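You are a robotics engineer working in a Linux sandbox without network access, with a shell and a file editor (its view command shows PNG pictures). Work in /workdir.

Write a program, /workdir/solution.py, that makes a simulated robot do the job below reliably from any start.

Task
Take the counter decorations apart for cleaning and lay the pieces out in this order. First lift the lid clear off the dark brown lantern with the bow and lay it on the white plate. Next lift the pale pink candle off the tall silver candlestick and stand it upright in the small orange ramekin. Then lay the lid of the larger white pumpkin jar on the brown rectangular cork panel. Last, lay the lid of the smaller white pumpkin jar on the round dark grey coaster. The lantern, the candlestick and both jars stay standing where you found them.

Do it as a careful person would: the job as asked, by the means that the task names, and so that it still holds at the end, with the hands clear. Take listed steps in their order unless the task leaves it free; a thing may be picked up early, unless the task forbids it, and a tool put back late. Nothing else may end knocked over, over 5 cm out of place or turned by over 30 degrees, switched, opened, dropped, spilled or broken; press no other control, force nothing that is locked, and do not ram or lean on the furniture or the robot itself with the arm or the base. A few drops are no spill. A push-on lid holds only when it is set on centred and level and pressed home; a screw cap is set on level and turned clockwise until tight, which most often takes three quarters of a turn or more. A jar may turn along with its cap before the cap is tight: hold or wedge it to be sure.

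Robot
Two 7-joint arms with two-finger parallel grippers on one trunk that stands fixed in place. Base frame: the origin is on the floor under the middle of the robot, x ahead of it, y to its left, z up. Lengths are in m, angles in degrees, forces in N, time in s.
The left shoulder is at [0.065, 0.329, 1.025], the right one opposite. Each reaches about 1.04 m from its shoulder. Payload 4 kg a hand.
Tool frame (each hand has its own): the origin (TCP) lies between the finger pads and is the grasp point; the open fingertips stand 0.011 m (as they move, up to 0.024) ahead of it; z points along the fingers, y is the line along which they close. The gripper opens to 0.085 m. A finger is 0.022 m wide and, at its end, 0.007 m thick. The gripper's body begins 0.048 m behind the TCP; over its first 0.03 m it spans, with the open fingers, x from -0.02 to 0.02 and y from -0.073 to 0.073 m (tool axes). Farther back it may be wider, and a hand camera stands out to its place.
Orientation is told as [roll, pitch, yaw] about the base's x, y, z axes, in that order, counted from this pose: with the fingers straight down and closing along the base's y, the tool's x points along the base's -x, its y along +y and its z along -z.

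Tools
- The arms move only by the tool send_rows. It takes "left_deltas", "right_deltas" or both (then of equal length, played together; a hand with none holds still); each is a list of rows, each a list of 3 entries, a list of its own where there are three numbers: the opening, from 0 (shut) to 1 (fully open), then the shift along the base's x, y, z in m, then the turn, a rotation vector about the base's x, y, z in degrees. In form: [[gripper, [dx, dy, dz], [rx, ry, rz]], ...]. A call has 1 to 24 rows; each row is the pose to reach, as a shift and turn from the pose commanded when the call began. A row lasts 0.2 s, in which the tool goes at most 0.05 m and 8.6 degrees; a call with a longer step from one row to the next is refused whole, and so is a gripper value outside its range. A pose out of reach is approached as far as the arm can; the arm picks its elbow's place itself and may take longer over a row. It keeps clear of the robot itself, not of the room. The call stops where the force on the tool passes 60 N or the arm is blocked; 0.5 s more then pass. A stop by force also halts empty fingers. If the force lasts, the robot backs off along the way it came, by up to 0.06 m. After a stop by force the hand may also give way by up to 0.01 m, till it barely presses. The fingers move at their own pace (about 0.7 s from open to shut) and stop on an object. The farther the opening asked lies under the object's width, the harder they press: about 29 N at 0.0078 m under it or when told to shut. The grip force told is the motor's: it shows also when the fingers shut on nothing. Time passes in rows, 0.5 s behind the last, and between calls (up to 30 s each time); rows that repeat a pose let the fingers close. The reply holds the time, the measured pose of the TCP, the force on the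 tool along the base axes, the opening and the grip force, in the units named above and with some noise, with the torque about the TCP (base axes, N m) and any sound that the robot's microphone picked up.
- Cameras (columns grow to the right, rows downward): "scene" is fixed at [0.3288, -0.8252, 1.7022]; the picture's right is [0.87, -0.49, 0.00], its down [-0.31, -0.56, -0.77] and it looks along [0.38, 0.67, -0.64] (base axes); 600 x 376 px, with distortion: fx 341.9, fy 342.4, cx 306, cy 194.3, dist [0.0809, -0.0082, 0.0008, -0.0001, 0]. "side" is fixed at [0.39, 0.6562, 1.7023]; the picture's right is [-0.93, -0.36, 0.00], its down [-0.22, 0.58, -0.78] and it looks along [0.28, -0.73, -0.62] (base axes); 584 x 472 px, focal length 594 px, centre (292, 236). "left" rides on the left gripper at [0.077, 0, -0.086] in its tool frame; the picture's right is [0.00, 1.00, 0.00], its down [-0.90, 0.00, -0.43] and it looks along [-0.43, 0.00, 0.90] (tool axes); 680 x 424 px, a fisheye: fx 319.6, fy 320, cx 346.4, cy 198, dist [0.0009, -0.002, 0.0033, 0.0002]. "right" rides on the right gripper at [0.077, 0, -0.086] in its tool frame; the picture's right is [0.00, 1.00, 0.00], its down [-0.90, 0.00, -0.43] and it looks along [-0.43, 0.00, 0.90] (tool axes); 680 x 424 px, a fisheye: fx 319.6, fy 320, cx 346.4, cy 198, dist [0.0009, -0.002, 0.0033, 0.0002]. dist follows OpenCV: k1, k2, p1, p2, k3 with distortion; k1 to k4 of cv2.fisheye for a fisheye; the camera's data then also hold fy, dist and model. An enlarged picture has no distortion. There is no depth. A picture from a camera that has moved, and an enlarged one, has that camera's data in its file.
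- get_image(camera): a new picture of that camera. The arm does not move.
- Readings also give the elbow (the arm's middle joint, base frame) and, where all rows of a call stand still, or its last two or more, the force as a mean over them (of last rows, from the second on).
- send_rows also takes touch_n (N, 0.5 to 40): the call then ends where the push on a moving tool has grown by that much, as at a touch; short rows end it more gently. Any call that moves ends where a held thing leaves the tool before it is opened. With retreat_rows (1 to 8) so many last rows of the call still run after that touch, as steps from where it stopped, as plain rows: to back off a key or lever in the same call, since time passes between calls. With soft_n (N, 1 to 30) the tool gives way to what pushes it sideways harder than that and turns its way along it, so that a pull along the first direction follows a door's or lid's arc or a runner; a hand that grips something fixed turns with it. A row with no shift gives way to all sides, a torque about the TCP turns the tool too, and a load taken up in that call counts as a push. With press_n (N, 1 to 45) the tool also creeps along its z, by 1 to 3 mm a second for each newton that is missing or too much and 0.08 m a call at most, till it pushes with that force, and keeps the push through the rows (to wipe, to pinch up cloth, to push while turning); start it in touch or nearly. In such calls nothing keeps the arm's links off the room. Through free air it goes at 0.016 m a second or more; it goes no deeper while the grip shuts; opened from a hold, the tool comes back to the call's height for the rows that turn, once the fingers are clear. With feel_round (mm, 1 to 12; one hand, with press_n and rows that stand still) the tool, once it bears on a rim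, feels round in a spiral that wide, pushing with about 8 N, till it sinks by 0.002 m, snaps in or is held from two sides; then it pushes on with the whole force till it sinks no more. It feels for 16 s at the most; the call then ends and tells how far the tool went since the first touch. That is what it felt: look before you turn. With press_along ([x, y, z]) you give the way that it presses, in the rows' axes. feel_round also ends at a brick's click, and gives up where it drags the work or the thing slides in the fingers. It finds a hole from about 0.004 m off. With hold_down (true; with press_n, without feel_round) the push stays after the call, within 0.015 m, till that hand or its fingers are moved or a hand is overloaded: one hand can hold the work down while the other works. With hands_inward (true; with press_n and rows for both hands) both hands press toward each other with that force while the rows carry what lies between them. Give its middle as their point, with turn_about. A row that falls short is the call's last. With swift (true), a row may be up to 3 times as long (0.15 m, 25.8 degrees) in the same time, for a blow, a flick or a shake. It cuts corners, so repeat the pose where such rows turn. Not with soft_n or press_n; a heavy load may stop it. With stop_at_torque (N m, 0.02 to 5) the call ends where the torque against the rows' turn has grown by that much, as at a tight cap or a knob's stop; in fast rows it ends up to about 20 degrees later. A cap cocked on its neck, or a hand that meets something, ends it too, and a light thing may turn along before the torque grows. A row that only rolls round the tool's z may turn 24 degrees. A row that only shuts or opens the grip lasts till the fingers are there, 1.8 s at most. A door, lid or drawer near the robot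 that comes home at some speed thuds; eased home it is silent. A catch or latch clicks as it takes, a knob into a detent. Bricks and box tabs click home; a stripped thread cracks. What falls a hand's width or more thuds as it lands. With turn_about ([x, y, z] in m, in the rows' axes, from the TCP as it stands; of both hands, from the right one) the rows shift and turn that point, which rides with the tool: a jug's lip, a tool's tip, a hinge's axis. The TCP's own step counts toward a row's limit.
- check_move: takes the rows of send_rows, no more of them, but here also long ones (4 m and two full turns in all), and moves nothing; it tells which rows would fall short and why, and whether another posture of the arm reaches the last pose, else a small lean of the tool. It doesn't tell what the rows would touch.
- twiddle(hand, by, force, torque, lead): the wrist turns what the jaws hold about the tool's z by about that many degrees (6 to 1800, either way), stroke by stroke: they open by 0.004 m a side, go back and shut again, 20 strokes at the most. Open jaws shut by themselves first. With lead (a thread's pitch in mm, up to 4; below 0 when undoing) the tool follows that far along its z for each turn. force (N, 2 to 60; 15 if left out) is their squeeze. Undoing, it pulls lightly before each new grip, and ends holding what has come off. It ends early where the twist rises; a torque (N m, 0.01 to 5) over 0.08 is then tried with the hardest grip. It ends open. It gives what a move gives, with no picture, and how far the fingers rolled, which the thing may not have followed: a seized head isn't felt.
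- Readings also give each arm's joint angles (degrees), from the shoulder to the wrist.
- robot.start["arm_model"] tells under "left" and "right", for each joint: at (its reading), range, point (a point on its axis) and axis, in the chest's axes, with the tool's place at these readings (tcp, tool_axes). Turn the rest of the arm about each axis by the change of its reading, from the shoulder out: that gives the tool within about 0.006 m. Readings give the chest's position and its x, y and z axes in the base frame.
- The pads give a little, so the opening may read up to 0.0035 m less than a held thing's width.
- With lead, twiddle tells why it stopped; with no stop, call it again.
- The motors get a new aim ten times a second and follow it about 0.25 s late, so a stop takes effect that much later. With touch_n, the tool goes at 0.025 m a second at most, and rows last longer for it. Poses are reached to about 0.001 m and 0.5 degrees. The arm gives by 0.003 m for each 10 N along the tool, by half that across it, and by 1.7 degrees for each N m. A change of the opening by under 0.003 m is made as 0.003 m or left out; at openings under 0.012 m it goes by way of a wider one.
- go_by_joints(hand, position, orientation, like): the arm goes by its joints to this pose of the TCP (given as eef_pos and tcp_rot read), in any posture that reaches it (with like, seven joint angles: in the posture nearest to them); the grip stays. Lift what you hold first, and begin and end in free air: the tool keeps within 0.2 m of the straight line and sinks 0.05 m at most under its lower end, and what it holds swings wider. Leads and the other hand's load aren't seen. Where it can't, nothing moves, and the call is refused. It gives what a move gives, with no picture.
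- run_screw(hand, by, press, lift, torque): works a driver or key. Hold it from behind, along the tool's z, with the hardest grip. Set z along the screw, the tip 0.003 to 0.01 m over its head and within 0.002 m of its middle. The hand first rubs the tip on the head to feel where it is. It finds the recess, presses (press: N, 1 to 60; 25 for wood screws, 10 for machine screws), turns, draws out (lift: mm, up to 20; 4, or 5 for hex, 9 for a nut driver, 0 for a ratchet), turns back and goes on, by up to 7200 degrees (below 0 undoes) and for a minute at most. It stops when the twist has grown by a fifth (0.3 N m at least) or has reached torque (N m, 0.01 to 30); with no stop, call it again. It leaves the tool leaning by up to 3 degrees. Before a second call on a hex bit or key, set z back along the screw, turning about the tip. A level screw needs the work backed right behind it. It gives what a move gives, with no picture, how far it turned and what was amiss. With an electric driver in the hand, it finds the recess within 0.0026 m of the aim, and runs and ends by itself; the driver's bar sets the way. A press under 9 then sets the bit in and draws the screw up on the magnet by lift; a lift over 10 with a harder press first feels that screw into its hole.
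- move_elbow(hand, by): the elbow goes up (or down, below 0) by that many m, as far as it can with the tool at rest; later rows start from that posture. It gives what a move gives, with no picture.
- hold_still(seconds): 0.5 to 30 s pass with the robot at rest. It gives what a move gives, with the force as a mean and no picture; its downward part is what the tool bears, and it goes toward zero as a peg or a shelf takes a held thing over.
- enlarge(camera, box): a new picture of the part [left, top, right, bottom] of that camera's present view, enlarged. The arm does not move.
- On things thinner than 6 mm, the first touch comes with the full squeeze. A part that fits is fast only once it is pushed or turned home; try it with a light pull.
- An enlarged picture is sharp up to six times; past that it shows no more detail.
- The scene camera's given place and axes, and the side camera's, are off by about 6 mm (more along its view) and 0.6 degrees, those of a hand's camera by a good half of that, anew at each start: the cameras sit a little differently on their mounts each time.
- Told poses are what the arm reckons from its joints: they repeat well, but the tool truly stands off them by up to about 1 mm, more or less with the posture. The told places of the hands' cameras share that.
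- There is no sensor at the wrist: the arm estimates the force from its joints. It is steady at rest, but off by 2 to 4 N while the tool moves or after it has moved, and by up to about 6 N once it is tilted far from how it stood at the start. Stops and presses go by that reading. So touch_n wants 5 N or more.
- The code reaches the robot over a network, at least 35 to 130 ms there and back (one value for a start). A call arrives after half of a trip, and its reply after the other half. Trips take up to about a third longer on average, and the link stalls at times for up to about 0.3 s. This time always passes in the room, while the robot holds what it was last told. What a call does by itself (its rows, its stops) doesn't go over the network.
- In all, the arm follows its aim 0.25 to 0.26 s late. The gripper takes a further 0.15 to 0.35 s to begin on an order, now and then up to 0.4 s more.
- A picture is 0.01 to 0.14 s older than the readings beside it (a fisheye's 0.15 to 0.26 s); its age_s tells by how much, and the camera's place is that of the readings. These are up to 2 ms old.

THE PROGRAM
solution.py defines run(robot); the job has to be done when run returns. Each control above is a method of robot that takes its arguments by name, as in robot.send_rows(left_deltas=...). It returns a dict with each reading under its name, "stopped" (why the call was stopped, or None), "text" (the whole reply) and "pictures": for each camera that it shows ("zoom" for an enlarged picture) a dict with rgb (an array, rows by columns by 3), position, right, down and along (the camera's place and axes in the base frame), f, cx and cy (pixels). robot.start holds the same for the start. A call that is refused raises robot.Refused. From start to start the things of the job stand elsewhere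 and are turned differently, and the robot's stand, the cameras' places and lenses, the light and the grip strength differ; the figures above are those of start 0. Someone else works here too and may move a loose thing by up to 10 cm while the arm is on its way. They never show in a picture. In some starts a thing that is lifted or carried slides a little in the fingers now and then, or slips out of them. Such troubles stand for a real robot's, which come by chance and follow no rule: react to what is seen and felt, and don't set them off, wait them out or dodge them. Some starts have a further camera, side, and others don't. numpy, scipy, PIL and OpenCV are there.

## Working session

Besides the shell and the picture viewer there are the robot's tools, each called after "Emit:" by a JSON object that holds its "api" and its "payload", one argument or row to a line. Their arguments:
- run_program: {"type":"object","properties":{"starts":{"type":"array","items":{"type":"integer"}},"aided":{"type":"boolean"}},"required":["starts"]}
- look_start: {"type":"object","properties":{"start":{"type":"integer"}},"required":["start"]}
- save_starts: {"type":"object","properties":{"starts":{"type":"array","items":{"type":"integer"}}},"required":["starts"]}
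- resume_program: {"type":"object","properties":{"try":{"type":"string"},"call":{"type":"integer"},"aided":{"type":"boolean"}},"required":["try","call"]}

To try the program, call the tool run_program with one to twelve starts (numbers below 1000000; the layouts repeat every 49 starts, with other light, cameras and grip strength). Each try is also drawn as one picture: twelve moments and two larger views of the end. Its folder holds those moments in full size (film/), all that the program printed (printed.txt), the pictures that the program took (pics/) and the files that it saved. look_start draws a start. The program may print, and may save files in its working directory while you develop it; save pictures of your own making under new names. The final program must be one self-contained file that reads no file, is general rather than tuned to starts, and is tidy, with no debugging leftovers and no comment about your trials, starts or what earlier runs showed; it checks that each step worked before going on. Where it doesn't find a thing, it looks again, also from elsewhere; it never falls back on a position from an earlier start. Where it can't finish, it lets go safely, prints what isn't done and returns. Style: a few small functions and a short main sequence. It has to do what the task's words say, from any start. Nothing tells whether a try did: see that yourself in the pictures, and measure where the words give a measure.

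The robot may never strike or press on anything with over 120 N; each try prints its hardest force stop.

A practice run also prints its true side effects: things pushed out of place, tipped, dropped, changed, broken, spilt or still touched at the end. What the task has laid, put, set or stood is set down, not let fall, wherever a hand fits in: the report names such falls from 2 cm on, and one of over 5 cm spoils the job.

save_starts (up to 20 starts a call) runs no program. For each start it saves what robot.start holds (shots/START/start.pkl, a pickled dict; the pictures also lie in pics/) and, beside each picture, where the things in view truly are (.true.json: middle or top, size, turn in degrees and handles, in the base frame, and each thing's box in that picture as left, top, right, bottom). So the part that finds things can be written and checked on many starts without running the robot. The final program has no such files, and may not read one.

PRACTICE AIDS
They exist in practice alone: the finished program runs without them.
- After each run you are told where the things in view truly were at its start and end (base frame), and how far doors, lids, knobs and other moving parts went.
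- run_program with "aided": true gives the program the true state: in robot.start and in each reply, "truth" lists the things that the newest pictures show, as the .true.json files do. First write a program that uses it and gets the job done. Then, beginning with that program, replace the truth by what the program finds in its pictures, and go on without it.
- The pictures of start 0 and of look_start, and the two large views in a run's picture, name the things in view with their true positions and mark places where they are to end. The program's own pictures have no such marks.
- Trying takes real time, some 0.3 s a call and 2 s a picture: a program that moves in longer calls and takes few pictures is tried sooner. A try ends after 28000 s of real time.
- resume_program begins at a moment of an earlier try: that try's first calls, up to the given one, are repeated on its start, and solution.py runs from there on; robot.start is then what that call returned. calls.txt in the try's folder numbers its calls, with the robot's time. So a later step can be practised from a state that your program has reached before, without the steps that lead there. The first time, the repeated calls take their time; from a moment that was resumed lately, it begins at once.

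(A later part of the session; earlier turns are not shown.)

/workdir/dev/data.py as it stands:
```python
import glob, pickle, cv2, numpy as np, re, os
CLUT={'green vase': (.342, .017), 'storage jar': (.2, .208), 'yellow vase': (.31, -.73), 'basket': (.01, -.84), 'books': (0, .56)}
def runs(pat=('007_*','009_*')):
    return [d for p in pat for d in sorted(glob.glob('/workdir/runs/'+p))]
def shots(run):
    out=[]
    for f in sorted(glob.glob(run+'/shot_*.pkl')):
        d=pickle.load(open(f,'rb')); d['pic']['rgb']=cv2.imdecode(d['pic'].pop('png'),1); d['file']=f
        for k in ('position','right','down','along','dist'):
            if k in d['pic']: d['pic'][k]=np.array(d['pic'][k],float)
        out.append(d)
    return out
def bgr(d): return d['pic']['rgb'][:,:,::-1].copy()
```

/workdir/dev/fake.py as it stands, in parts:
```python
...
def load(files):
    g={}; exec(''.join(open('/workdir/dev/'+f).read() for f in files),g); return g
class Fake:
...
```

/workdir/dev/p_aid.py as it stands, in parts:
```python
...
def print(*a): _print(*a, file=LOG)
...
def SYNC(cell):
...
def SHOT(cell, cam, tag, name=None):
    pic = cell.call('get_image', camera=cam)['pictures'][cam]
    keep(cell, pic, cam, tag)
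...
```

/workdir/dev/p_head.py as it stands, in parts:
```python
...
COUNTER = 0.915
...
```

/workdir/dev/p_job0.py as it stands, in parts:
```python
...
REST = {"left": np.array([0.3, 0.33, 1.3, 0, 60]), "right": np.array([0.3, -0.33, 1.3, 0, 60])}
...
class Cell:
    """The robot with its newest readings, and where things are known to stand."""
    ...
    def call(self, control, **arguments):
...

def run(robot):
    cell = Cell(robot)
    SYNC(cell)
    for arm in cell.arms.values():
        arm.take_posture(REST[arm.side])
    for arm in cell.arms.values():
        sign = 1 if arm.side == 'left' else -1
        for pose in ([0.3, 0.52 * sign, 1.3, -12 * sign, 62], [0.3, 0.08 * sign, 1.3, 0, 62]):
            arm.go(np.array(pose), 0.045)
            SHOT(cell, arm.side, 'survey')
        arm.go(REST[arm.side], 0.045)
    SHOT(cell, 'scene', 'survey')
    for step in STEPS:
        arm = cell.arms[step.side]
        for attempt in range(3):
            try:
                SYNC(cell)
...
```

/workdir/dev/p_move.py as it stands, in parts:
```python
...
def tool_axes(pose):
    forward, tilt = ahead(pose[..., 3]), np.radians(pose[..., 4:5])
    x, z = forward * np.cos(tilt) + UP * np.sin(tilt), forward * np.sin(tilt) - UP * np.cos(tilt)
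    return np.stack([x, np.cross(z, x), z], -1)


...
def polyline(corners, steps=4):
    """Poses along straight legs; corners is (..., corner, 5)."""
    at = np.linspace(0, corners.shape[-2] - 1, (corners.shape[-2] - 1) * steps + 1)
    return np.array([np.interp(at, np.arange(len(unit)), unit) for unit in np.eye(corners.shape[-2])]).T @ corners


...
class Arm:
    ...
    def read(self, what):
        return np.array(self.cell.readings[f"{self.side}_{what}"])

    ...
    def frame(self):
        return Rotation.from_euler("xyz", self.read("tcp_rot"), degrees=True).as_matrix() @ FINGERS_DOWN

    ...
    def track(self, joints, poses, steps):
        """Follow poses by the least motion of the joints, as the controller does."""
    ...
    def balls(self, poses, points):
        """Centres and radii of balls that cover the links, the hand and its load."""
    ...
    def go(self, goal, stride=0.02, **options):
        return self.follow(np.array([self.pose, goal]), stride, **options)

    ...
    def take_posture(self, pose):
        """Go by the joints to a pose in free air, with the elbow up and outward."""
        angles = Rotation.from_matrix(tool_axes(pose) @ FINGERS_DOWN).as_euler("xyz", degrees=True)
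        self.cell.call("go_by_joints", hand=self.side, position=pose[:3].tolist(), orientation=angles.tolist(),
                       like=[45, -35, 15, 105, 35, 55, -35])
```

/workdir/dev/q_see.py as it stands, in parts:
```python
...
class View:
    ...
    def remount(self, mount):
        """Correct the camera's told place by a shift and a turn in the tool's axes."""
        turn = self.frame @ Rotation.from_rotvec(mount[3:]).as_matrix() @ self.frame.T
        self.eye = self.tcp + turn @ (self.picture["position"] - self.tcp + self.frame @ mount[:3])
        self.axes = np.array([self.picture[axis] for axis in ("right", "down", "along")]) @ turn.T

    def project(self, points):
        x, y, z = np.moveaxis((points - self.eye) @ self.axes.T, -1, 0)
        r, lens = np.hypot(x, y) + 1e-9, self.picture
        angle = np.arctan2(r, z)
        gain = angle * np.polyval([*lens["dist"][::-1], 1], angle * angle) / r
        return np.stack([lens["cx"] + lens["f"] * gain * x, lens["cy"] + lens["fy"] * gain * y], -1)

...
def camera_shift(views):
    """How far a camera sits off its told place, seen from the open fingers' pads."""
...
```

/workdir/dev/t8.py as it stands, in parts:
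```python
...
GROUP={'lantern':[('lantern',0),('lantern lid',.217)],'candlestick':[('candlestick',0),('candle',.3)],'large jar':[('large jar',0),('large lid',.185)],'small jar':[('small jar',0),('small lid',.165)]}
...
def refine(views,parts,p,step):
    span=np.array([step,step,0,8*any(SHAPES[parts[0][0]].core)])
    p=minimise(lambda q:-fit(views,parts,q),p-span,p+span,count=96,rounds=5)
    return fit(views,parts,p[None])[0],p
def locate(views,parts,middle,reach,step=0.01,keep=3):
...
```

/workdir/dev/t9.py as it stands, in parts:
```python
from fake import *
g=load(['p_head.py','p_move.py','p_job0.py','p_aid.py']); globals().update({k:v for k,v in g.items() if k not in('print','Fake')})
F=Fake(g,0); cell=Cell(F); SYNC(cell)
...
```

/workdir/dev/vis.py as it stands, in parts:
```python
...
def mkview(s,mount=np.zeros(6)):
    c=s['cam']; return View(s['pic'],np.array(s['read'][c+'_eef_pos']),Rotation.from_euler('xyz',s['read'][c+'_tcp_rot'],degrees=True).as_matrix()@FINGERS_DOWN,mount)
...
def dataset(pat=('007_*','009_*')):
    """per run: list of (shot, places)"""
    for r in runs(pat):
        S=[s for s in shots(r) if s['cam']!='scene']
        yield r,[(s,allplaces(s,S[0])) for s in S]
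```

```bash
cd /workdir; cat runs/018_start0/log.txt | tail -3; cat runs/018_start0/calls.txt | cut -c1-250; python3 - <<'E'
import sys; sys.path.insert(0,'/workdir/dev')
from data import *
for s in shots('/workdir/runs/018_start0'):
    c=s['cam']
    if c!='scene': print(c,s['tag'],s['read'][c+'_joint angles'],s['read'][c+'_elbow'],s['read']['right_eef_pos'],s['read']['right_elbow'])
E
```

```text
  rows 9 left [ 0.2998  0.0798  1.3    -0.2186 62.1022] [ 0.33  0.1   1.45  0.   54.  ] [2.1, -27.4, -54.3, 96.7, 31.4, 66.2, -64.5] None
1 10.2 s go_by_joints
2 20.3 s go_by_joints
3 22.6 s send_rows
4 23.7 s hold_still
5 23.7 s get_image
6 27.1 s send_rows
7 28.2 s hold_still
8 28.2 s get_image
9 29.0 s send_rows
left survey [55.9, -65.8, 21.8, 98.8, 40.0, 78.9, -5.4] [-0.1499, 0.65, 1.1989] [0.3, -0.3295, 1.2996] [-0.1859, -0.508, 1.3159]
left survey [2.1, -27.4, -54.3, 96.6, 31.4, 66.2, -64.5] [-0.1381, 0.3449, 1.3959] [0.3, -0.3296, 1.2996] [-0.1859, -0.508, 1.3159]
```

```bash
cd /workdir/dev; python3 - <<'E'
job=open('p_job0.py').read()
job=job[:job.index('def run(robot)')]+'''
def run(robot):
    cell = Cell(robot); arm = cell.arms['left']
    for P in ([0.33,.1,1.45,0,54],[0.3,.08,1.35,0,62],[0.33,.1,1.4,0,56],[0.4,.1,1.45,0,45],[0.4,.1,1.45,-20,45],[0.36,.1,1.45,-20,54],[0.33,.3,1.45,0,54],[0.33,.2,1.45,-10,54],[0.3,.5,1.5,-10,54]):
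        poses = polyline(np.array([arm.pose, P]), 10)[1:]
        turns = Rotation.from_matrix(tool_axes(poses) @ arm.frame.T).as_rotvec(degrees=True)
        rows = [[1, s.tolist(), t.tolist()] for s, t in zip(poses[:, :3] - arm.read("eef_pos"), turns)]
        print(P, robot.check_move(left_deltas=rows)['text'][:420])
'''
open('../solution.py','w').write(open('p_head.py').read()+open('p_move.py').read()+job+open('p_aid.py').read())
E
```

```text
(no output)
```

Emit:
{"api": "resume_program", "payload": {
  "try": "018_start0",
  "call": 8
}}

```text
start 0: the program ran to its end; ended at 29 s after 9 calls; force stops 0; side effects: none; picture: runs/019_start0/film.png
truly, at the start (base frame, m): lantern lid middle [0.67, 0.15, 1.154], turned -90.0 degrees; side plate middle [0.65, -0.07, 0.925], turned -90.0 degrees; mauve cone candle middle [0.67, 0.32, 1.265], turned -90.0 degrees; orange ramekin middle [0.882, 0.187, 0.938], turned 70.0 degrees; large pumpkin jar lid middle [0.93, -0.18, 1.131], turned -90.0 degrees; blistered cork panel middle [0.66, -0.284, 0.922], turned -176.0 degrees; small pumpkin jar lid middle [0.9, -0.395, 1.111], turned -90.0 degrees; slate coaster middle [0.583, -0.482, 0.918], turned 87.0 degrees; silver candlestick middle [0.67, 0.32, 1.065], turned -90.0 degrees; brown candle lantern middle [0.662, 0.15, 1.057], turned -90.0 degrees; home catalogue middle [0.668, 0.593, 0.991], turned -96.0 degrees; home catalogue middle [0.669, 0.574, 0.952], turned -86.0 degrees; home catalogue middle [0.68, 0.583, 0.979], turned -90.0 degrees; home catalogue middle [0.682, 0.576, 0.967], turned -89.0 degrees; home catalogue middle [0.674, 0.581, 0.937], turned -86.0 degrees; home catalogue middle [0.67, 0.586, 0.923], turned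 -95.0 degrees
truly, at the end (base frame, m): lantern lid middle [0.67, 0.15, 1.154], turned -90.0 degrees; side plate middle [0.65, -0.07, 0.925], turned -90.0 degrees; mauve cone candle middle [0.67, 0.32, 1.265], turned -90.0 degrees; orange ramekin middle [0.882, 0.187, 0.938], turned 70.0 degrees; large pumpkin jar lid middle [0.93, -0.18, 1.131], turned -90.0 degrees; blistered cork panel middle [0.66, -0.284, 0.922], turned -176.0 degrees; small pumpkin jar lid middle [0.9, -0.395, 1.111], turned -90.0 degrees; slate coaster middle [0.583, -0.482, 0.918], turned 87.0 degrees
```

```bash
cd /workdir; cat runs/019*/log.txt
```

```text
[0.33, 0.1, 1.45, 0, 54] left hand would fall short: row 1, 2, 3, 4, 5, 6, 7, 8, 9, 10 (row 1: the arm would meet the robot's body; short by 0.015 m and 1.0 degrees; another posture of the arm reaches the last pose)
[0.3, 0.08, 1.35, 0, 62] left hand would fall short: row 3, 4, 5, 6, 7, 8, 9, 10 (row 3: the arm would meet the robot's body; short by 0.005 m and 0.0 degrees; no clear posture reaches the last pose from here; it does with the tool turned by [5.0, -11.0, 9.0] degrees about the base axes)
[0.33, 0.1, 1.4, 0, 56] left hand would fall short: row 1, 2, 3, 4, 5, 6, 7, 8, 9, 10 (row 1: the arm would meet the robot's body; short by 0.011 m and 1.0 degrees; no clear posture reaches the last pose from here; it does with the tool turned by [-6.0, -11.0, -9.0] degrees about the base axes)
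[0.4, 0.1, 1.45, 0, 45] left hand would fall short: row 1, 2, 3, 4, 5, 6, 7, 8, 9, 10 (row 1: the arm would meet the robot's body; short by 0.018 m and 2.0 degrees; another posture of the arm reaches the last pose)
[0.4, 0.1, 1.45, -20, 45] left hand would fall short: row 1, 2, 3, 4, 5, 6, 7, 8, 9, 10 (row 1: the arm would meet the robot's body; short by 0.018 m and 3.0 degrees; another posture of the arm reaches the last pose)
[0.36, 0.1, 1.45, -20, 54] left hand would fall short: row 1, 2, 3, 4, 5, 6, 7, 8, 9, 10 (row 1: the arm would meet the robot's body; short by 0.016 m and 2.0 degrees; another posture of the arm reaches the last pose)
[0.33, 0.3, 1.45, 0, 54] every row is in reach
[0.33, 0.2, 1.45, -10, 54] left hand would fall short: row 1, 2, 3, 4, 5, 6, 7, 8, 9, 10 (row 1: the arm would meet the robot's body; short by 0.019 m and 1.0 degrees; another posture of the arm reaches the last pose)
[0.3, 0.5, 1.5, -10, 54] every row is in reach
```

```bash
cd /workdir/dev; python3 - <<'E'
job=open('p_job0.py').read()
job=job[:job.index('def run(robot)')]+'''
def run(robot):
    import re
    cell = Cell(robot); SYNC(cell); arm = cell.arms['left']
    arm.go(REST['left'], 0.045)
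    arm = cell.arms['right']; rng = np.random.default_rng(0); out = []
    for k in range(260):
        P = rng.uniform((0.05, -0.25, 0.95, -70, 25), (0.5, 0.15, 1.6, 100, 100))
        poses = polyline(np.array([arm.pose, P]), 24)[1:]
        turns = Rotation.from_matrix(tool_axes(poses) @ arm.frame.T).as_rotvec(degrees=True)
        rows = [[1, s.tolist(), t.tolist()] for s, t in zip(poses[:, :3] - arm.read("eef_pos"), turns)]
        out.append((poses, arm.read('joint angles'), robot.check_move(right_deltas=rows)['text']))
    pickle.dump(out, open('probe.pkl', 'wb'))
    try:
        arm.go(np.array([0.4, -0.45, 1.35, 60, 80])); arm.go(np.array([0.4, -0.47, 1.35, 115, 105]))
    except Trouble as t: print(t)
    cell.call('hold_still', seconds=0.5); SHOT(cell, 'right', 'body')
'''
open('../solution.py','w').write(open('p_head.py').read()+open('p_move.py').read()+job+open('p_aid.py').read())
E
```

```text
(no output)
```

Emit:
{"api": "resume_program", "payload": {
  "try": "018_start0",
  "call": 8,
  "aided": true
}}

```text
start 0: the program ran to its end; ended at 52 s after 265 calls; force stops 0; side effects: none; picture: runs/020_start0/film.png
truly, at the start (base frame, m): lantern lid middle [0.67, 0.15, 1.154], turned -90.0 degrees; side plate middle [0.65, -0.07, 0.925], turned -90.0 degrees; mauve cone candle middle [0.67, 0.32, 1.265], turned -90.0 degrees; orange ramekin middle [0.882, 0.187, 0.938], turned 70.0 degrees; large pumpkin jar lid middle [0.93, -0.18, 1.131], turned -90.0 degrees; blistered cork panel middle [0.66, -0.284, 0.922], turned -176.0 degrees; small pumpkin jar lid middle [0.9, -0.395, 1.111], turned -90.0 degrees; slate coaster middle [0.583, -0.482, 0.918], turned 87.0 degrees; silver candlestick middle [0.67, 0.32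, 1.065], turned -90.0 degrees; brown candle lantern middle [0.662, 0.15, 1.057], turned -90.0 degrees; home catalogue middle [0.668, 0.593, 0.991], turned -96.0 degrees; home catalogue middle [0.669, 0.574, 0.952], turned -86.0 degrees; home catalogue middle [0.68, 0.583, 0.979], turned -90.0 degrees; home catalogue middle [0.682, 0.576, 0.967], turned -89.0 degrees; home catalogue middle [0.674, 0.581, 0.937], turned -86.0 degrees; home catalogue middle [0.67, 0.586, 0.923], turned -95.0 degrees
truly, at the end (base frame, m): lantern lid middle [0.67, 0.15, 1.154], turned -90.0 degrees; side plate middle [0.65, -0.07, 0.925], turned -90.0 degrees; mauve cone candle middle [0.67, 0.32, 1.265], turned -90.0 degrees; orange ramekin middle [0.882, 0.187, 0.938], turned 70.0 degrees; large pumpkin jar lid middle [0.93, -0.18, 1.131], turned -90.0 degrees; blistered cork panel middle [0.66, -0.284, 0.922], turned -176.0 degrees; small pumpkin jar lid middle [0.9, -0.395, 1.111], turned -90.0 degrees; slate coaster middle [0.583, -0.482, 0.918], turned 87.0 degrees; sewing basket lid middle [0.679, -0.69, 1.094], turned to -0.0 degrees (shut 0.0, open 100.0)
truly, parts that move: sewing basket lid turns from 0 (shut) to 100 (open) degrees: -0 at the start, -0 to -0 on the way, -0 at the end
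```

```bash
cd /workdir; cat runs/020*/log.txt; ls runs/020*/pics; cp $(ls runs/020*/pics/*right.png | tail -1) dev/m1.png
```

```text
013_left.json
013_left.png
282_right.json
282_right.png
```

View /workdir/dev/m1.png

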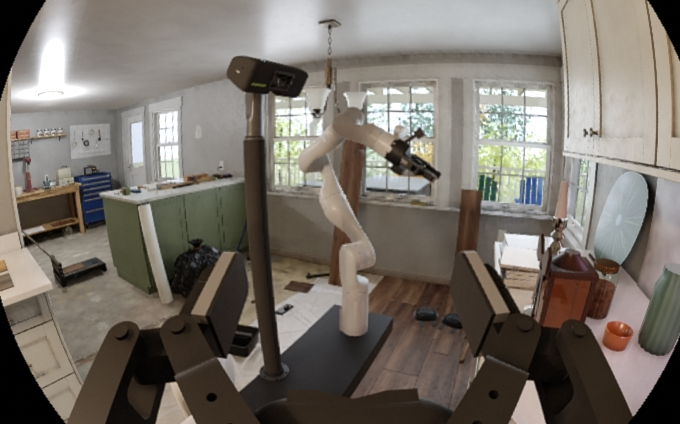

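```bash
cd /workdir/dev; cat > t10.py <<'E'
from fake import *
import re, glob, cv2
from data import shots
g=load(['p_head.py','p_move.py','p_job0.py','p_aid.py']); globals().update({k:v for k,v in g.items() if k not in('print','Fake')})
r=glob.glob('/workdir/runs/020*')[0]; p=shots(r)[0]['pic']
def ray(u,v):
    a,b=(u-p['cx'])/p['f'],(v-p['cy'])/p['fy']; t=np.hypot(a,b); return (np.sin(t)*a/t*p['right']+np.sin(t)*b/t*p['down']+np.cos(t)*p['along'])
for n,(u,v) in dict(base=(274,372),poleL=(244,150),poleR=(266,150),headc=(268,76),headtop=(262,58),headbot=(262,94),headfront=(306,82),headback=(228,70)).items():
    d=ray(u,v); print(n,(p['position']-d*p['position'][1]/d[1]).round(3))
F=Fake(g,0); cell=Cell(F); arm=cell.arms['right']
rows=[];why={}
for poses,q,text in pickle.load(open(r+'/probe.pkl','rb')):
    m=re.search(r'\(row (\d+): ([^;]*);',text); why[m and m[2]]=why.get(m and m[2],0)+1
    q=np.radians([q]); k=int(m[1]) if m else 99
    for i,P in enumerate(poses[:k]):
        q,pts,miss=arm.track(q,P[None],3); c,rad=arm.balls(P[None],pts)
        if i<k-1 or 'body' in m[2]: rows.append((c[0],i==k-1))
print(why)
C=np.array([c for c,_ in rows]); Y=np.array([y for _,y in rows]); pickle.dump((C,Y,rad),open('probe2.pkl','wb'))
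def gap(x):
    px,pr,hx,hz,hy,hr=x
    pole=np.hypot(C[...,0]-px,C[...,1])-pr+np.maximum(C[...,2]-hz,0)
    head=np.sqrt((C[...,0]-hx)**2+np.maximum(abs(C[...,1])-hy,0)**2+(C[...,2]-hz)**2)-hr
    return (np.minimum(pole,head)-rad).min(1)
from scipy.optimize import minimize
f=lambda x:(np.logaddexp(0,gap(x)[Y]/.004).sum()*3+np.logaddexp(0,-gap(x)[~Y]/.004).sum())
x=minimize(f,[-.06,.04,-.04,1.6,.06,.06],method='Powell').x; print(x.round(3)); G=gap(x); print(np.percentile(G[Y],[0,10,50,90,95,100]),np.percentile(G[~Y],[0,.1,1,5]))
E
python3 t10.py
```

```text
base [-0.058  0.     0.741]
poleL [-0.09   0.     1.378]
poleR [-0.021  0.     1.378]
headc [-0.015  0.     1.546]
headtop [-0.034  0.     1.591]
headbot [-0.032  0.     1.506]
headfront [0.086 0.    1.52 ]
headback [-0.146  0.     1.581]
{None: 141, "the arm would meet the robot's body": 71, 'joint 4 at its end (1 is at the shoulder)': 26, 'joint 6 at its end (1 is at the shoulder)': 16, 'the arm is stretched': 1, 'joint 1, 6 at its end (1 is at the shoulder)': 1, 'the arm would meet the other arm': 4}
[-0.039 -0.003 -0.017  1.559  0.047  0.061]
[-0.0206 -0.0161 -0.0022  0.0134  0.0189  0.0304] [-0.0437 -0.0351 -0.01    0.0215]
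```

```bash
cd /workdir/dev; python3 - <<'E'
job=open('p_job0.py').read()
job=job[:job.index('def run(robot)')]+'''
def run(robot):
    cell = Cell(robot)
    SYNC(cell)
    for arm in cell.arms.values():
        arm.take_posture(REST[arm.side])
    for arm in cell.arms.values():
        sign = 1 if arm.side == 'left' else -1
        for pose in ([0.3, 0.52 * sign, 1.3, -12 * sign, 62], [0.32, 0.08 * sign, 1.28, -6 * sign, 64], [0.33, 0.32 * sign, 1.45, -10 * sign, 54]):
            if pose[2] > 1.4: arm.go(REST[arm.side], 0.045)
            arm.go(np.array(pose), 0.045)
            cell.call('hold_still', seconds=0.5)
            SHOT(cell, arm.side, 'survey')
        arm.go(REST[arm.side], 0.045)
'''
open('../solution.py','w').write(open('p_head.py').read()+open('p_move.py').read()+job+open('p_aid.py').read())
E
```

```text
(no output)
```

Emit:
{"api": "run_program", "payload": {
  "starts": [0],
  "aided": true
}}

```text
start 0: the program ran to its end; ended at 48 s after 24 calls; force stops 0; side effects: none; picture: runs/021_start0/film.png
truly, at the start (base frame, m): lantern lid middle [0.67, 0.15, 1.154], turned -90.0 degrees; side plate middle [0.65, -0.07, 0.925], turned -90.0 degrees; mauve cone candle middle [0.67, 0.32, 1.265], turned -90.0 degrees; orange ramekin middle [0.882, 0.187, 0.938], turned 70.0 degrees; large pumpkin jar lid middle [0.93, -0.18, 1.131], turned -90.0 degrees; blistered cork panel middle [0.66, -0.284, 0.922], turned -176.0 degrees; small pumpkin jar lid middle [0.9, -0.395, 1.111], turned -90.0 degrees; slate coaster middle [0.583, -0.482, 0.918], turned 87.0 degrees; silver candlestick middle [0.67, 0.32, 1.065], turned -90.0 degrees; brown candle lantern middle [0.662, 0.15, 1.057], turned -90.0 degrees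; home catalogue middle [0.668, 0.593, 0.991], turned -96.0 degrees; home catalogue middle [0.669, 0.574, 0.952], turned -86.0 degrees; home catalogue middle [0.68, 0.583, 0.979], turned -90.0 degrees; home catalogue middle [0.682, 0.576, 0.967], turned -89.0 degrees; home catalogue middle [0.674, 0.581, 0.937], turned -86.0 degrees; home catalogue middle [0.67, 0.586, 0.923], turned -95.0 degrees
truly, at the end (base frame, m): lantern lid middle [0.67, 0.15, 1.154], turned -90.0 degrees; side plate middle [0.65, -0.07, 0.925], turned -90.0 degrees; mauve cone candle middle [0.67, 0.32, 1.265], turned -90.0 degrees; orange ramekin middle [0.882, 0.187, 0.938], turned 70.0 degrees; large pumpkin jar lid middle [0.93, -0.18, 1.131], turned -90.0 degrees; blistered cork panel middle [0.66, -0.284, 0.922], turned -176.0 degrees; small pumpkin jar lid middle [0.9, -0.395, 1.111], turned -90.0 degrees; slate coaster middle [0.583, -0.482, 0.918], turned 87.0 degrees
```

Emit:
{"api": "run_program", "payload": {
  "starts": [5,21,50,53,56,58,61,63],
  "aided": true
}}

```text
start 5: the program ran to its end; ended at 41 s after 24 calls; force stops 0; side effects: none; picture: runs/022_start5/film.png
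truly, at the start (base frame, m): lantern lid middle [0.67, 0.15, 1.154], turned -90.0 degrees; side plate middle [0.65, -0.07, 0.925], turned -90.0 degrees; mauve cone candle middle [0.67, 0.32, 1.265], turned -90.0 degrees; orange ramekin middle [0.833, 0.232, 0.938], turned 0.0 degrees; large pumpkin jar lid middle [0.93, -0.18, 1.131], turned -90.0 degrees; blistered cork panel middle [0.67, -0.26, 0.922], turned 0.0 degrees; small pumpkin jar lid middle [0.9, -0.395, 1.111], turned -90.0 degrees; slate coaster middle [0.73, -0.462, 0.918], turned -103.0 degrees; silver candlestick middle [0.67, 0.32, 1.065], turned -90.0 degrees; brown candle lantern middle [0.662, 0.15, 1.057], turned -90.0 degrees; home catalogue middle [0.668, 0.593, 0.991], turned -96.0 degrees; home catalogue middle [0.669, 0.574, 0.952], turned -86.0 degrees; home catalogue middle [0.68, 0.583, 0.979], turned -90.0 degrees; home catalogue middle [0.682, 0.576, 0.967], turned -89.0 degrees; home catalogue middle [0.674, 0.581, 0.937], turned -86.0 degrees; home catalogue middle [0.67, 0.586, 0.923], turned -95.0 degrees
truly, at the end (base frame, m): lantern lid middle [0.67, 0.15, 1.154], turned -90.0 degrees; side plate middle [0.65, -0.07, 0.925], turned -90.0 degrees; mauve cone candle middle [0.67, 0.32, 1.265], turned -90.0 degrees; orange ramekin middle [0.833, 0.232, 0.938], turned 0.0 degrees; large pumpkin jar lid middle [0.93, -0.18, 1.131], turned -90.0 degrees; blistered cork panel middle [0.67, -0.26, 0.922], turned 0.0 degrees; small pumpkin jar lid middle [0.9, -0.395, 1.111], turned -90.0 degrees; slate coaster middle [0.73, -0.462, 0.918], turned -103.0 degrees

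start 21: the program ran to its end; ended at 48 s after 24 calls; force stops 0; side effects: none; picture: runs/022_start21/film.png
truly, at the start (base frame, m): lantern lid middle [0.62, 0.2, 1.154], turned -90.0 degrees; side plate middle [0.6, -0.02, 0.925], turned -90.0 degrees; mauve cone candle middle [0.62, 0.37, 1.265], turned -90.0 degrees; orange ramekin middle [0.947, 0.054, 0.938], turned 110.0 degrees; large pumpkin jar lid middle [0.88, -0.13, 1.131], turned -90.0 degrees; blistered cork panel middle [0.62, -0.21, 0.922], turned 0.0 degrees; small pumpkin jar lid middle [0.85, -0.345, 1.111], turned -90.0 degrees; slate coaster middle [0.569, -0.337, 0.918], turned 7.0 degrees; silver candlestick middle [0.62, 0.37, 1.065], turned -90.0 degrees; brown candle lantern middle [0.612, 0.2, 1.057], turned -90.0 degrees; sewing basket lid middle [0.629, -0.64, 1.094], turned to -0.0 degrees (shut 0.0, open 100.0); home catalogue middle [0.618, 0.643, 0.991], turned -96.0 degrees; home catalogue middle [0.619, 0.624, 0.952], turned -86.0 degrees; home catalogue middle [0.63, 0.633, 0.979], turned -90.0 degrees; home catalogue middle [0.632, 0.626, 0.967], turned -89.0 degrees; wicker sewing basket middle [0.63, -0.64, 0.997], turned -90.0 degrees
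truly, at the end (base frame, m): lantern lid middle [0.62, 0.2, 1.154], turned -90.0 degrees; side plate middle [0.6, -0.02, 0.925], turned -90.0 degrees; mauve cone candle middle [0.62, 0.37, 1.265], turned -90.0 degrees; orange ramekin middle [0.947, 0.054, 0.938], turned 110.0 degrees; large pumpkin jar lid middle [0.88, -0.13, 1.131], turned -90.0 degrees; blistered cork panel middle [0.62, -0.21, 0.922], turned 0.0 degrees; small pumpkin jar lid middle [0.85, -0.345, 1.111], turned -90.0 degrees; slate coaster middle [0.569, -0.337, 0.918], turned 7.0 degrees; silver candlestick middle [0.62, 0.37, 1.065], turned -90.0 degrees
truly, parts that move: sewing basket lid turns from 0 (shut) to 100 (open) degrees: -0 at the start, -0 to -0 on the way, -0 at the end

start 50: the program ran to its end; ended at 45 s after 24 calls; force stops 0; side effects: none; picture: runs/022_start50/film.png
truly, at the start (base frame, m): lantern lid middle [0.62, 0.15, 1.154], turned -90.0 degrees; side plate middle [0.6, -0.07, 0.925], turned -90.0 degrees; mauve cone candle middle [0.62, 0.32, 1.265], turned -90.0 degrees; orange ramekin middle [0.976, 0.044, 0.938], turned -114.0 degrees; large pumpkin jar lid middle [0.88, -0.18, 1.131], turned -90.0 degrees; blistered cork panel middle [0.62, -0.26, 0.922], turned 0.0 degrees; small pumpkin jar lid middle [0.85, -0.395, 1.111], turned -90.0 degrees; slate coaster middle [0.658, -0.431, 0.918], turned 166.0 degrees; silver candlestick middle [0.62, 0.32, 1.065], turned -90.0 degrees; brown candle lantern middle [0.612, 0.15, 1.057], turned -90.0 degrees; home catalogue middle [0.618, 0.593, 0.991], turned -96.0 degrees; home catalogue middle [0.619, 0.574, 0.952], turned -86.0 degrees; home catalogue middle [0.63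, 0.583, 0.979], turned -90.0 degrees; home catalogue middle [0.632, 0.576, 0.967], turned -89.0 degrees; home catalogue middle [0.624, 0.581, 0.937], turned -86.0 degrees; home catalogue middle [0.62, 0.586, 0.923], turned -95.0 degrees
truly, at the end (base frame, m): lantern lid middle [0.62, 0.15, 1.154], turned -90.0 degrees; side plate middle [0.6, -0.07, 0.925], turned -90.0 degrees; mauve cone candle middle [0.62, 0.32, 1.265], turned -90.0 degrees; orange ramekin middle [0.976, 0.044, 0.938], turned -114.0 degrees; large pumpkin jar lid middle [0.88, -0.18, 1.131], turned -90.0 degrees; blistered cork panel middle [0.62, -0.26, 0.922], turned 0.0 degrees; small pumpkin jar lid middle [0.85, -0.395, 1.111], turned -90.0 degrees; slate coaster middle [0.658, -0.431, 0.918], turned 166.0 degrees; silver candlestick middle [0.62, 0.32, 1.065], turned -90.0 degrees
truly, parts that move: sewing basket lid turns from 0 (shut) to 100 (open) degrees: -0 at the start, -0 to -0 on the way, -0 at the end

start 53: the program ran to its end; ended at 45 s after 24 calls; force stops 0; side effects: none; picture: runs/022_start53/film.png
truly, at the start (base frame, m): lantern lid middle [0.62, 0.15, 1.154], turned -90.0 degrees; side plate middle [0.554, -0.067, 0.925], turned 4.0 degrees; mauve cone candle middle [0.62, 0.32, 1.265], turned -90.0 degrees; orange ramekin middle [0.789, 0.068, 0.938], turned -156.0 degrees; large pumpkin jar lid middle [0.88, -0.18, 1.131], turned -90.0 degrees; blistered cork panel middle [0.62, -0.26, 0.922], turned 0.0 degrees; small pumpkin jar lid middle [0.85, -0.395, 1.111], turned -90.0 degrees; slate coaster middle [0.595, -0.401, 0.918], turned -45.0 degrees; silver candlestick middle [0.62, 0.32, 1.065], turned -90.0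 degrees; brown candle lantern middle [0.612, 0.15, 1.057], turned -90.0 degrees; home catalogue middle [0.618, 0.593, 0.991], turned -96.0 degrees; home catalogue middle [0.619, 0.574, 0.952], turned -86.0 degrees; home catalogue middle [0.63, 0.583, 0.979], turned -90.0 degrees; home catalogue middle [0.632, 0.576, 0.967], turned -89.0 degrees; home catalogue middle [0.624, 0.581, 0.937], turned -86.0 degrees; home catalogue middle [0.62, 0.586, 0.923], turned -95.0 degrees
truly, at the end (base frame, m): lantern lid middle [0.62, 0.15, 1.154], turned -90.0 degrees; side plate middle [0.554, -0.067, 0.925], turned 4.0 degrees; mauve cone candle middle [0.62, 0.32, 1.265], turned -90.0 degrees; orange ramekin middle [0.789, 0.068, 0.938], turned -156.0 degrees; large pumpkin jar lid middle [0.88, -0.18, 1.131], turned -90.0 degrees; blistered cork panel middle [0.62, -0.26, 0.922], turned 0.0 degrees; small pumpkin jar lid middle [0.85, -0.395, 1.111], turned -90.0 degrees; slate coaster middle [0.595, -0.401, 0.918], turned -45.0 degrees; silver candlestick middle [0.62, 0.32, 1.065], turned -90.0 degrees
truly, parts that move: sewing basket lid turns from 0 (shut) to 100 (open) degrees: -0 at the start, -0 to -0 on the way, -0 at the end

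start 56: the program ran to its end; ended at 42 s after 24 calls; force stops 0; side effects: none; picture: runs/022_start56/film.png
truly, at the start (base frame, m): lantern lid middle [0.67, 0.25, 1.154], turned -90.0 degrees; side plate middle [0.65, 0.03, 0.925], turned -90.0 degrees; mauve cone candle middle [0.67, 0.42, 1.265], turned -90.0 degrees; orange ramekin middle [0.817, 0.183, 0.938], turned 2.0 degrees; large pumpkin jar lid middle [0.93, -0.08, 1.131], turned -90.0 degrees; blistered cork panel middle [0.67, -0.16, 0.922], turned 0.0 degrees; small pumpkin jar lid middle [0.9, -0.295, 1.111], turned -90.0 degrees; slate coaster middle [0.637, -0.384, 0.918], turned -109.0 degrees; brown candle lantern middle [0.662, 0.25, 1.057], turned -90.0 degrees; silver candlestick middle [0.67, 0.42, 1.065], turned -90.0 degrees; sewing basket lid middle [0.679, -0.59, 1.094], turned to -0.0 degrees (shut 0.0, open 100.0); wicker sewing basket middle [0.68, -0.59, 0.997], turned -90.0 degrees
truly, at the end (base frame, m): lantern lid middle [0.67, 0.25, 1.154], turned -90.0 degrees; side plate middle [0.65, 0.03, 0.925], turned -90.0 degrees; mauve cone candle middle [0.67, 0.42, 1.265], turned -90.0 degrees; orange ramekin middle [0.817, 0.183, 0.938], turned 2.0 degrees; large pumpkin jar lid middle [0.93, -0.08, 1.131], turned -90.0 degrees; blistered cork panel middle [0.67, -0.16, 0.922], turned 0.0 degrees; small pumpkin jar lid middle [0.9, -0.295, 1.111], turned -90.0 degrees; slate coaster middle [0.637, -0.384, 0.918], turned -109.0 degrees
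truly, parts that move: sewing basket lid turns from 0 (shut) to 100 (open) degrees: -0 at the start, -0 to -0 on the way, -0 at the end

start 58: the program ran to its end; ended at 42 s after 24 calls; force stops 0; side effects: none; picture: runs/022_start58/film.png
truly, at the start (base frame, m): lantern lid middle [0.67, 0.25, 1.154], turned -90.0 degrees; side plate middle [0.65, 0.03, 0.925], turned -90.0 degrees; mauve cone candle middle [0.67, 0.42, 1.265], turned -90.0 degrees; orange ramekin middle [0.958, 0.117, 0.938], turned -71.0 degrees; large pumpkin jar lid middle [0.93, -0.08, 1.131], turned -90.0 degrees; blistered cork panel middle [0.67, -0.16, 0.922], turned 0.0 degrees; small pumpkin jar lid middle [0.9, -0.295, 1.111], turned -90.0 degrees; slate coaster middle [0.637, -0.386, 0.918], turned -178.0 degrees; brown candle lantern middle [0.662, 0.25, 1.057], turned -90.0 degrees; silver candlestick middle [0.67, 0.42, 1.065], turned -90.0 degrees; sewing basket lid middle [0.679, -0.59, 1.094], turned to -0.0 degrees (shut 0.0, open 100.0); wicker sewing basket middle [0.68, -0.59, 0.997], turned -90.0 degrees
truly, at the end (base frame, m): lantern lid middle [0.67, 0.25, 1.154], turned -90.0 degrees; side plate middle [0.65, 0.03, 0.925], turned -90.0 degrees; mauve cone candle middle [0.67, 0.42, 1.265], turned -90.0 degrees; orange ramekin middle [0.958, 0.117, 0.938], turned -71.0 degrees; large pumpkin jar lid middle [0.93, -0.08, 1.131], turned -90.0 degrees; blistered cork panel middle [0.67, -0.16, 0.922], turned 0.0 degrees; small pumpkin jar lid middle [0.9, -0.295, 1.111], turned -90.0 degrees; slate coaster middle [0.637, -0.386, 0.918], turned -178.0 degrees
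truly, parts that move: sewing basket lid turns from 0 (shut) to 100 (open) degrees: -0 at the start, -0 to -0 on the way, -0 at the end

start 61: the program ran to its end; ended at 45 s after 24 calls; force stops 0; side effects: none; picture: runs/022_start61/film.png
truly, at the start (base frame, m): lantern lid middle [0.62, 0.2, 1.154], turned -90.0 degrees; side plate middle [0.609, -0.005, 0.925], turned 94.0 degrees; mauve cone candle middle [0.62, 0.37, 1.265], turned -90.0 degrees; orange ramekin middle [0.769, 0.276, 0.938], turned 75.0 degrees; large pumpkin jar lid middle [0.88, -0.13, 1.131], turned -90.0 degrees; blistered cork panel middle [0.571, -0.215, 0.922], turned 12.0 degrees; small pumpkin jar lid middle [0.85, -0.345, 1.111], turned -90.0 degrees; slate coaster middle [0.614, -0.394, 0.918], turned 14.0 degrees; silver candlestick middle [0.62, 0.37, 1.065], turned -90.0 degrees; brown candle lantern middle [0.612, 0.2, 1.057], turned -90.0 degrees; sewing basket lid middle [0.629, -0.64, 1.094], turned to -0.0 degrees (shut 0.0, open 100.0); home catalogue middle [0.618, 0.643, 0.991], turned -96.0 degrees; home catalogue middle [0.619, 0.624, 0.952], turned -86.0 degrees; home catalogue middle [0.63, 0.633, 0.979], turned -90.0 degrees; home catalogue middle [0.632, 0.626, 0.967], turned -89.0 degrees; wicker sewing basket middle [0.63, -0.64, 0.997], turned -90.0 degrees
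truly, at the end (base frame, m): lantern lid middle [0.62, 0.2, 1.154], turned -90.0 degrees; side plate middle [0.609, -0.005, 0.925], turned 94.0 degrees; mauve cone candle middle [0.62, 0.37, 1.265], turned -90.0 degrees; orange ramekin middle [0.769, 0.276, 0.938], turned 75.0 degrees; large pumpkin jar lid middle [0.88, -0.13, 1.131], turned -90.0 degrees; blistered cork panel middle [0.571, -0.215, 0.922], turned 12.0 degrees; small pumpkin jar lid middle [0.85, -0.345, 1.111], turned -90.0 degrees; slate coaster middle [0.614, -0.394, 0.918], turned 14.0 degrees; silver candlestick middle [0.62, 0.37, 1.065], turned -90.0 degrees
truly, parts that move: sewing basket lid turns from 0 (shut) to 100 (open) degrees: -0 at the start, -0 to -0 on the way, -0 at the end

start 63: the program ran to its end; ended at 47 s after 24 calls; force stops 0; side effects: none; picture: runs/022_start63/film.png
truly, at the start (base frame, m): lantern lid middle [0.67, 0.2, 1.154], turned -90.0 degrees; side plate middle [0.611, -0.017, 0.925], turned 174.0 degrees; mauve cone candle middle [0.67, 0.37, 1.265], turned -90.0 degrees; orange ramekin middle [0.832, 0.142, 0.938], turned -17.0 degrees; large pumpkin jar lid middle [0.93, -0.13, 1.131], turned -90.0 degrees; blistered cork panel middle [0.614, -0.228, 0.922], turned 8.0 degrees; small pumpkin jar lid middle [0.9, -0.345, 1.111], turned -90.0 degrees; slate coaster middle [0.692, -0.431, 0.918], turned 112.0 degrees; silver candlestick middle [0.67, 0.37, 1.065], turned -90.0 degrees; brown candle lantern middle [0.662, 0.2, 1.057], turned -90.0 degrees; sewing basket lid middle [0.679, -0.64, 1.094], turned to -0.0 degrees (shut 0.0, open 100.0); home catalogue middle [0.668, 0.643, 0.991], turned -96.0 degrees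; home catalogue middle [0.669, 0.624, 0.952], turned -86.0 degrees
truly, at the end (base frame, m): lantern lid middle [0.67, 0.2, 1.154], turned -90.0 degrees; side plate middle [0.611, -0.017, 0.925], turned 174.0 degrees; mauve cone candle middle [0.67, 0.37, 1.265], turned -90.0 degrees; orange ramekin middle [0.832, 0.142, 0.938], turned -17.0 degrees; large pumpkin jar lid middle [0.93, -0.13, 1.131], turned -90.0 degrees; blistered cork panel middle [0.614, -0.228, 0.922], turned 8.0 degrees; small pumpkin jar lid middle [0.9, -0.345, 1.111], turned -90.0 degrees; slate coaster middle [0.692, -0.431, 0.918], turned 112.0 degrees
truly, parts that move: sewing basket lid turns from 0 (shut) to 100 (open) degrees: -0 at the start, -0 to -0 on the way, -0 at the end
```

```bash
cd /workdir/dev; cat > t11.py <<'E'
exec(open('t8.py').read().split('def turns')[0])
def turns(V,cams,M,places):
    names=list(places); sight=[]
    for i,v in enumerate(V):
        for k,n in enumerate(names):
            s,p=refine([v],[(n,0)],places[n],0.02)
            if s>0.4: sight.append((i,k,v.project(p[:3])))
    def res(x):
        for c,v in zip(cams,V): v.remount(np.r_[M[c][:3],x[3*c:3*c+3]])
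        P=np.c_[x[6:].reshape(-1,2),np.full(len(names),COUNTER)]
        return np.concatenate([V[i].project(P[k])-px for i,k,px in sight]+[x[:6]*40])
    r=least_squares(res,np.r_[np.zeros(6),np.ravel([places[n][:2] for n in names])],loss='soft_l1',f_scale=0.5); res(r.x)
    return r.x[:6].reshape(2,3),len(sight),r.fun[:-6].std()
R={}; C={}
for r,D in dataset(('021_*','022_*')):
    V=[mkview(s) for s,T in D]; T=D[-1][1]; cams=[0,0,0,1,1,1]
    M=[np.r_[camera_shift(V[k:k+3]),0,0,0] for k in (0,3)]
    for mode,idx in (('none',[0,1,2,3,4,5]),('four',[0,1,3,4]),('six',[0,1,2,3,4,5])):
        for c,v in zip(cams,V): v.remount(M[c])
        W=[V[i] for i in idx]
        if mode=='none': PL={n:locate(V,[(n,0)],(0.8,-0.1,COUNTER),(0.35,0.8),keep=1)[0][1] for n in ('plate','cork panel','coaster')}
        else:
            t,n,rms=turns(W,[cams[i] for i in idx],M,PL); print(r[-8:],mode,n,np.degrees(t).ravel().round(2),'%.2f'%rms)
            C[r]={'left':np.r_[M[0][:3],t[0]],'right':np.r_[M[1][:3],t[1]]}
        for n in ['lantern','candlestick','large jar','small jar','plate','ramekin','coaster','green vase']:
            s,p=refine(W,GROUP.get(n,[(n,0)]),T[n],0.02); R.setdefault((n,mode),[]).append([s,*(p-T[n])[:2]*1e3])
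pickle.dump(C,open('calib.pkl','wb'))
for k in sorted(R):
    a=np.array(R[k]); print(k,'fit',a[:,0].mean().round(2),a[:,0].min().round(2),'mean',a[:,1:].mean(0).round(1),'sd',a[:,1:].std(0).round(1),'max',np.abs(a[:,1:]).max(0).round(1))
E
time python3 t11.py
```

```text
1_start0 four 12 [ 0.28 -0.14  0.01 -0.02 -0.02  0.08] 0.21
1_start0 six 18 [ 0.28 -0.15  0.01 -0.04 -0.06  0.05] 0.22
_start21 four 12 [ 0.32 -0.39 -0.42  0.54 -0.1   0.04] 0.31
_start21 six 18 [ 0.3  -0.32 -0.41  0.47 -0.04 -0.02] 0.29
2_start5 four 12 [ 0.4   0.43 -0.1   0.08  0.08 -0.09] 0.24
2_start5 six 18 [ 0.37  0.43 -0.12  0.03  0.07 -0.11] 0.25
_start50 four 12 [ 0.28 -0.2  -0.16  0.34  0.11  0.1 ] 0.34
_start50 six 18 [ 0.28 -0.22 -0.17  0.3   0.11  0.08] 0.29
_start53 four 12 [ 0.09 -0.52 -0.   -0.15  0.28 -0.57] 0.29
_start53 six 18 [ 0.04 -0.58 -0.05 -0.21  0.26 -0.63] 0.28
_start56 four 12 [-0.02 -0.13 -0.29  0.1  -0.17  0.12] 0.22
_start56 six 18 [-0.03 -0.13 -0.3   0.1  -0.18  0.11] 0.22
_start58 four 12 [ 0.13 -0.17  0.1  -0.2  -0.06  0.15] 0.15
_start58 six 18 [ 0.09 -0.17  0.08 -0.23 -0.04  0.13] 0.20
_start61 four 12 [ 0.16  0.24 -0.31  0.17 -0.2  -0.36] 0.31
_start61 six 18 [ 0.1   0.13 -0.36  0.14 -0.32 -0.35] 0.35
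_start63 four 12 [ 0.5  -0.13  0.3   0.18  0.41 -0.45] 0.29
_start63 six 18 [ 0.46 -0.18  0.26  0.16  0.4  -0.47] 0.30
('candlestick', 'four') fit 0.3 0.29 mean [-0.9  1.5] sd [1.3 0.7] max [3.8 3.1]
('candlestick', 'none') fit 0.28 0.23 mean [ 0.2 -0.4] sd [1.6 1.1] max [3.5 3. ]
('candlestick', 'six') fit 0.31 0.28 mean [-0.7  1.3] sd [1.3 1. ] max [3.3 3. ]
('coaster', 'four') fit 1.19 1.1 mean [-0.1  1.3] sd [1.4 1.6] max [3.1 3.6]
('coaster', 'none') fit 0.97 0.62 mean [-1.6  0.7] sd [1.9 1.8] max [5.3 5.2]
('coaster', 'six') fit 1.2 1.1 mean [-0.1  0.9] sd [1.1 1.4] max [2.6 3.1]
('green vase', 'four') fit 0.56 0.49 mean [-1.9  1.8] sd [3.  1.9] max [6.5 4.1]
('green vase', 'none') fit 0.58 0.51 mean [-1.4 -0.7] sd [2.9 2.5] max [5.1 5.7]
('green vase', 'six') fit 0.62 0.59 mean [-1.9  1.4] sd [2.6 1.8] max [5.2 3.8]
('lantern', 'four') fit 0.25 0.22 mean [0.  1.9] sd [1.7 1.2] max [3.9 3.6]
('lantern', 'none') fit 0.24 0.18 mean [0.5 1.6] sd [2.8 2.3] max [5.4 7.5]
('lantern', 'six') fit 0.28 0.26 mean [-0.4  1.9] sd [1.6 1.1] max [3.3 3.5]
('large jar', 'four') fit 0.33 0.3 mean [0.  1.5] sd [3.  1.8] max [6.1 5.5]
('large jar', 'none') fit 0.29 0.22 mean [-2.3 -0.8] sd [1.7 1.8] max [6.4 4. ]
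('large jar', 'six') fit 0.33 0.31 mean [-0.9  1. ] sd [2.  1.8] max [4.4 4.7]
('plate', 'four') fit 0.87 0.68 mean [0.  1.6] sd [1.4 1.2] max [3.  3.5]
('plate', 'none') fit 0.72 0.45 mean [-0.1  1.1] sd [1.8 1.9] max [3.5 6.2]
('plate', 'six') fit 0.87 0.72 mean [-0.1  1.2] sd [1.2 1.2] max [2.7 3.2]
('ramekin', 'four') fit 0.24 0.07 mean [0.6 3. ] sd [3.  1.9] max [6.7 6.1]
('ramekin', 'none') fit 0.24 0.1 mean [0.1 0.9] sd [3.2 2.3] max [7.9 6.5]
('ramekin', 'six') fit 0.27 0.14 mean [0.3 2.3] sd [2.4 1.8] max [5.9 5.3]
('small jar', 'four') fit 0.31 0.29 mean [0.2 1. ] sd [1.7 1.9] max [4.1 5.1]
('small jar', 'none') fit 0.27 0.22 mean [-1.9 -0.7] sd [2.  2.1] max [6.6 4.4]
('small jar', 'six') fit 0.32 0.3 mean [0.1 0.5] sd [1.6 1.7] max [4.  3.8]
real	0m40.807s
user	0m38.557s
sys	0m0.880s
```

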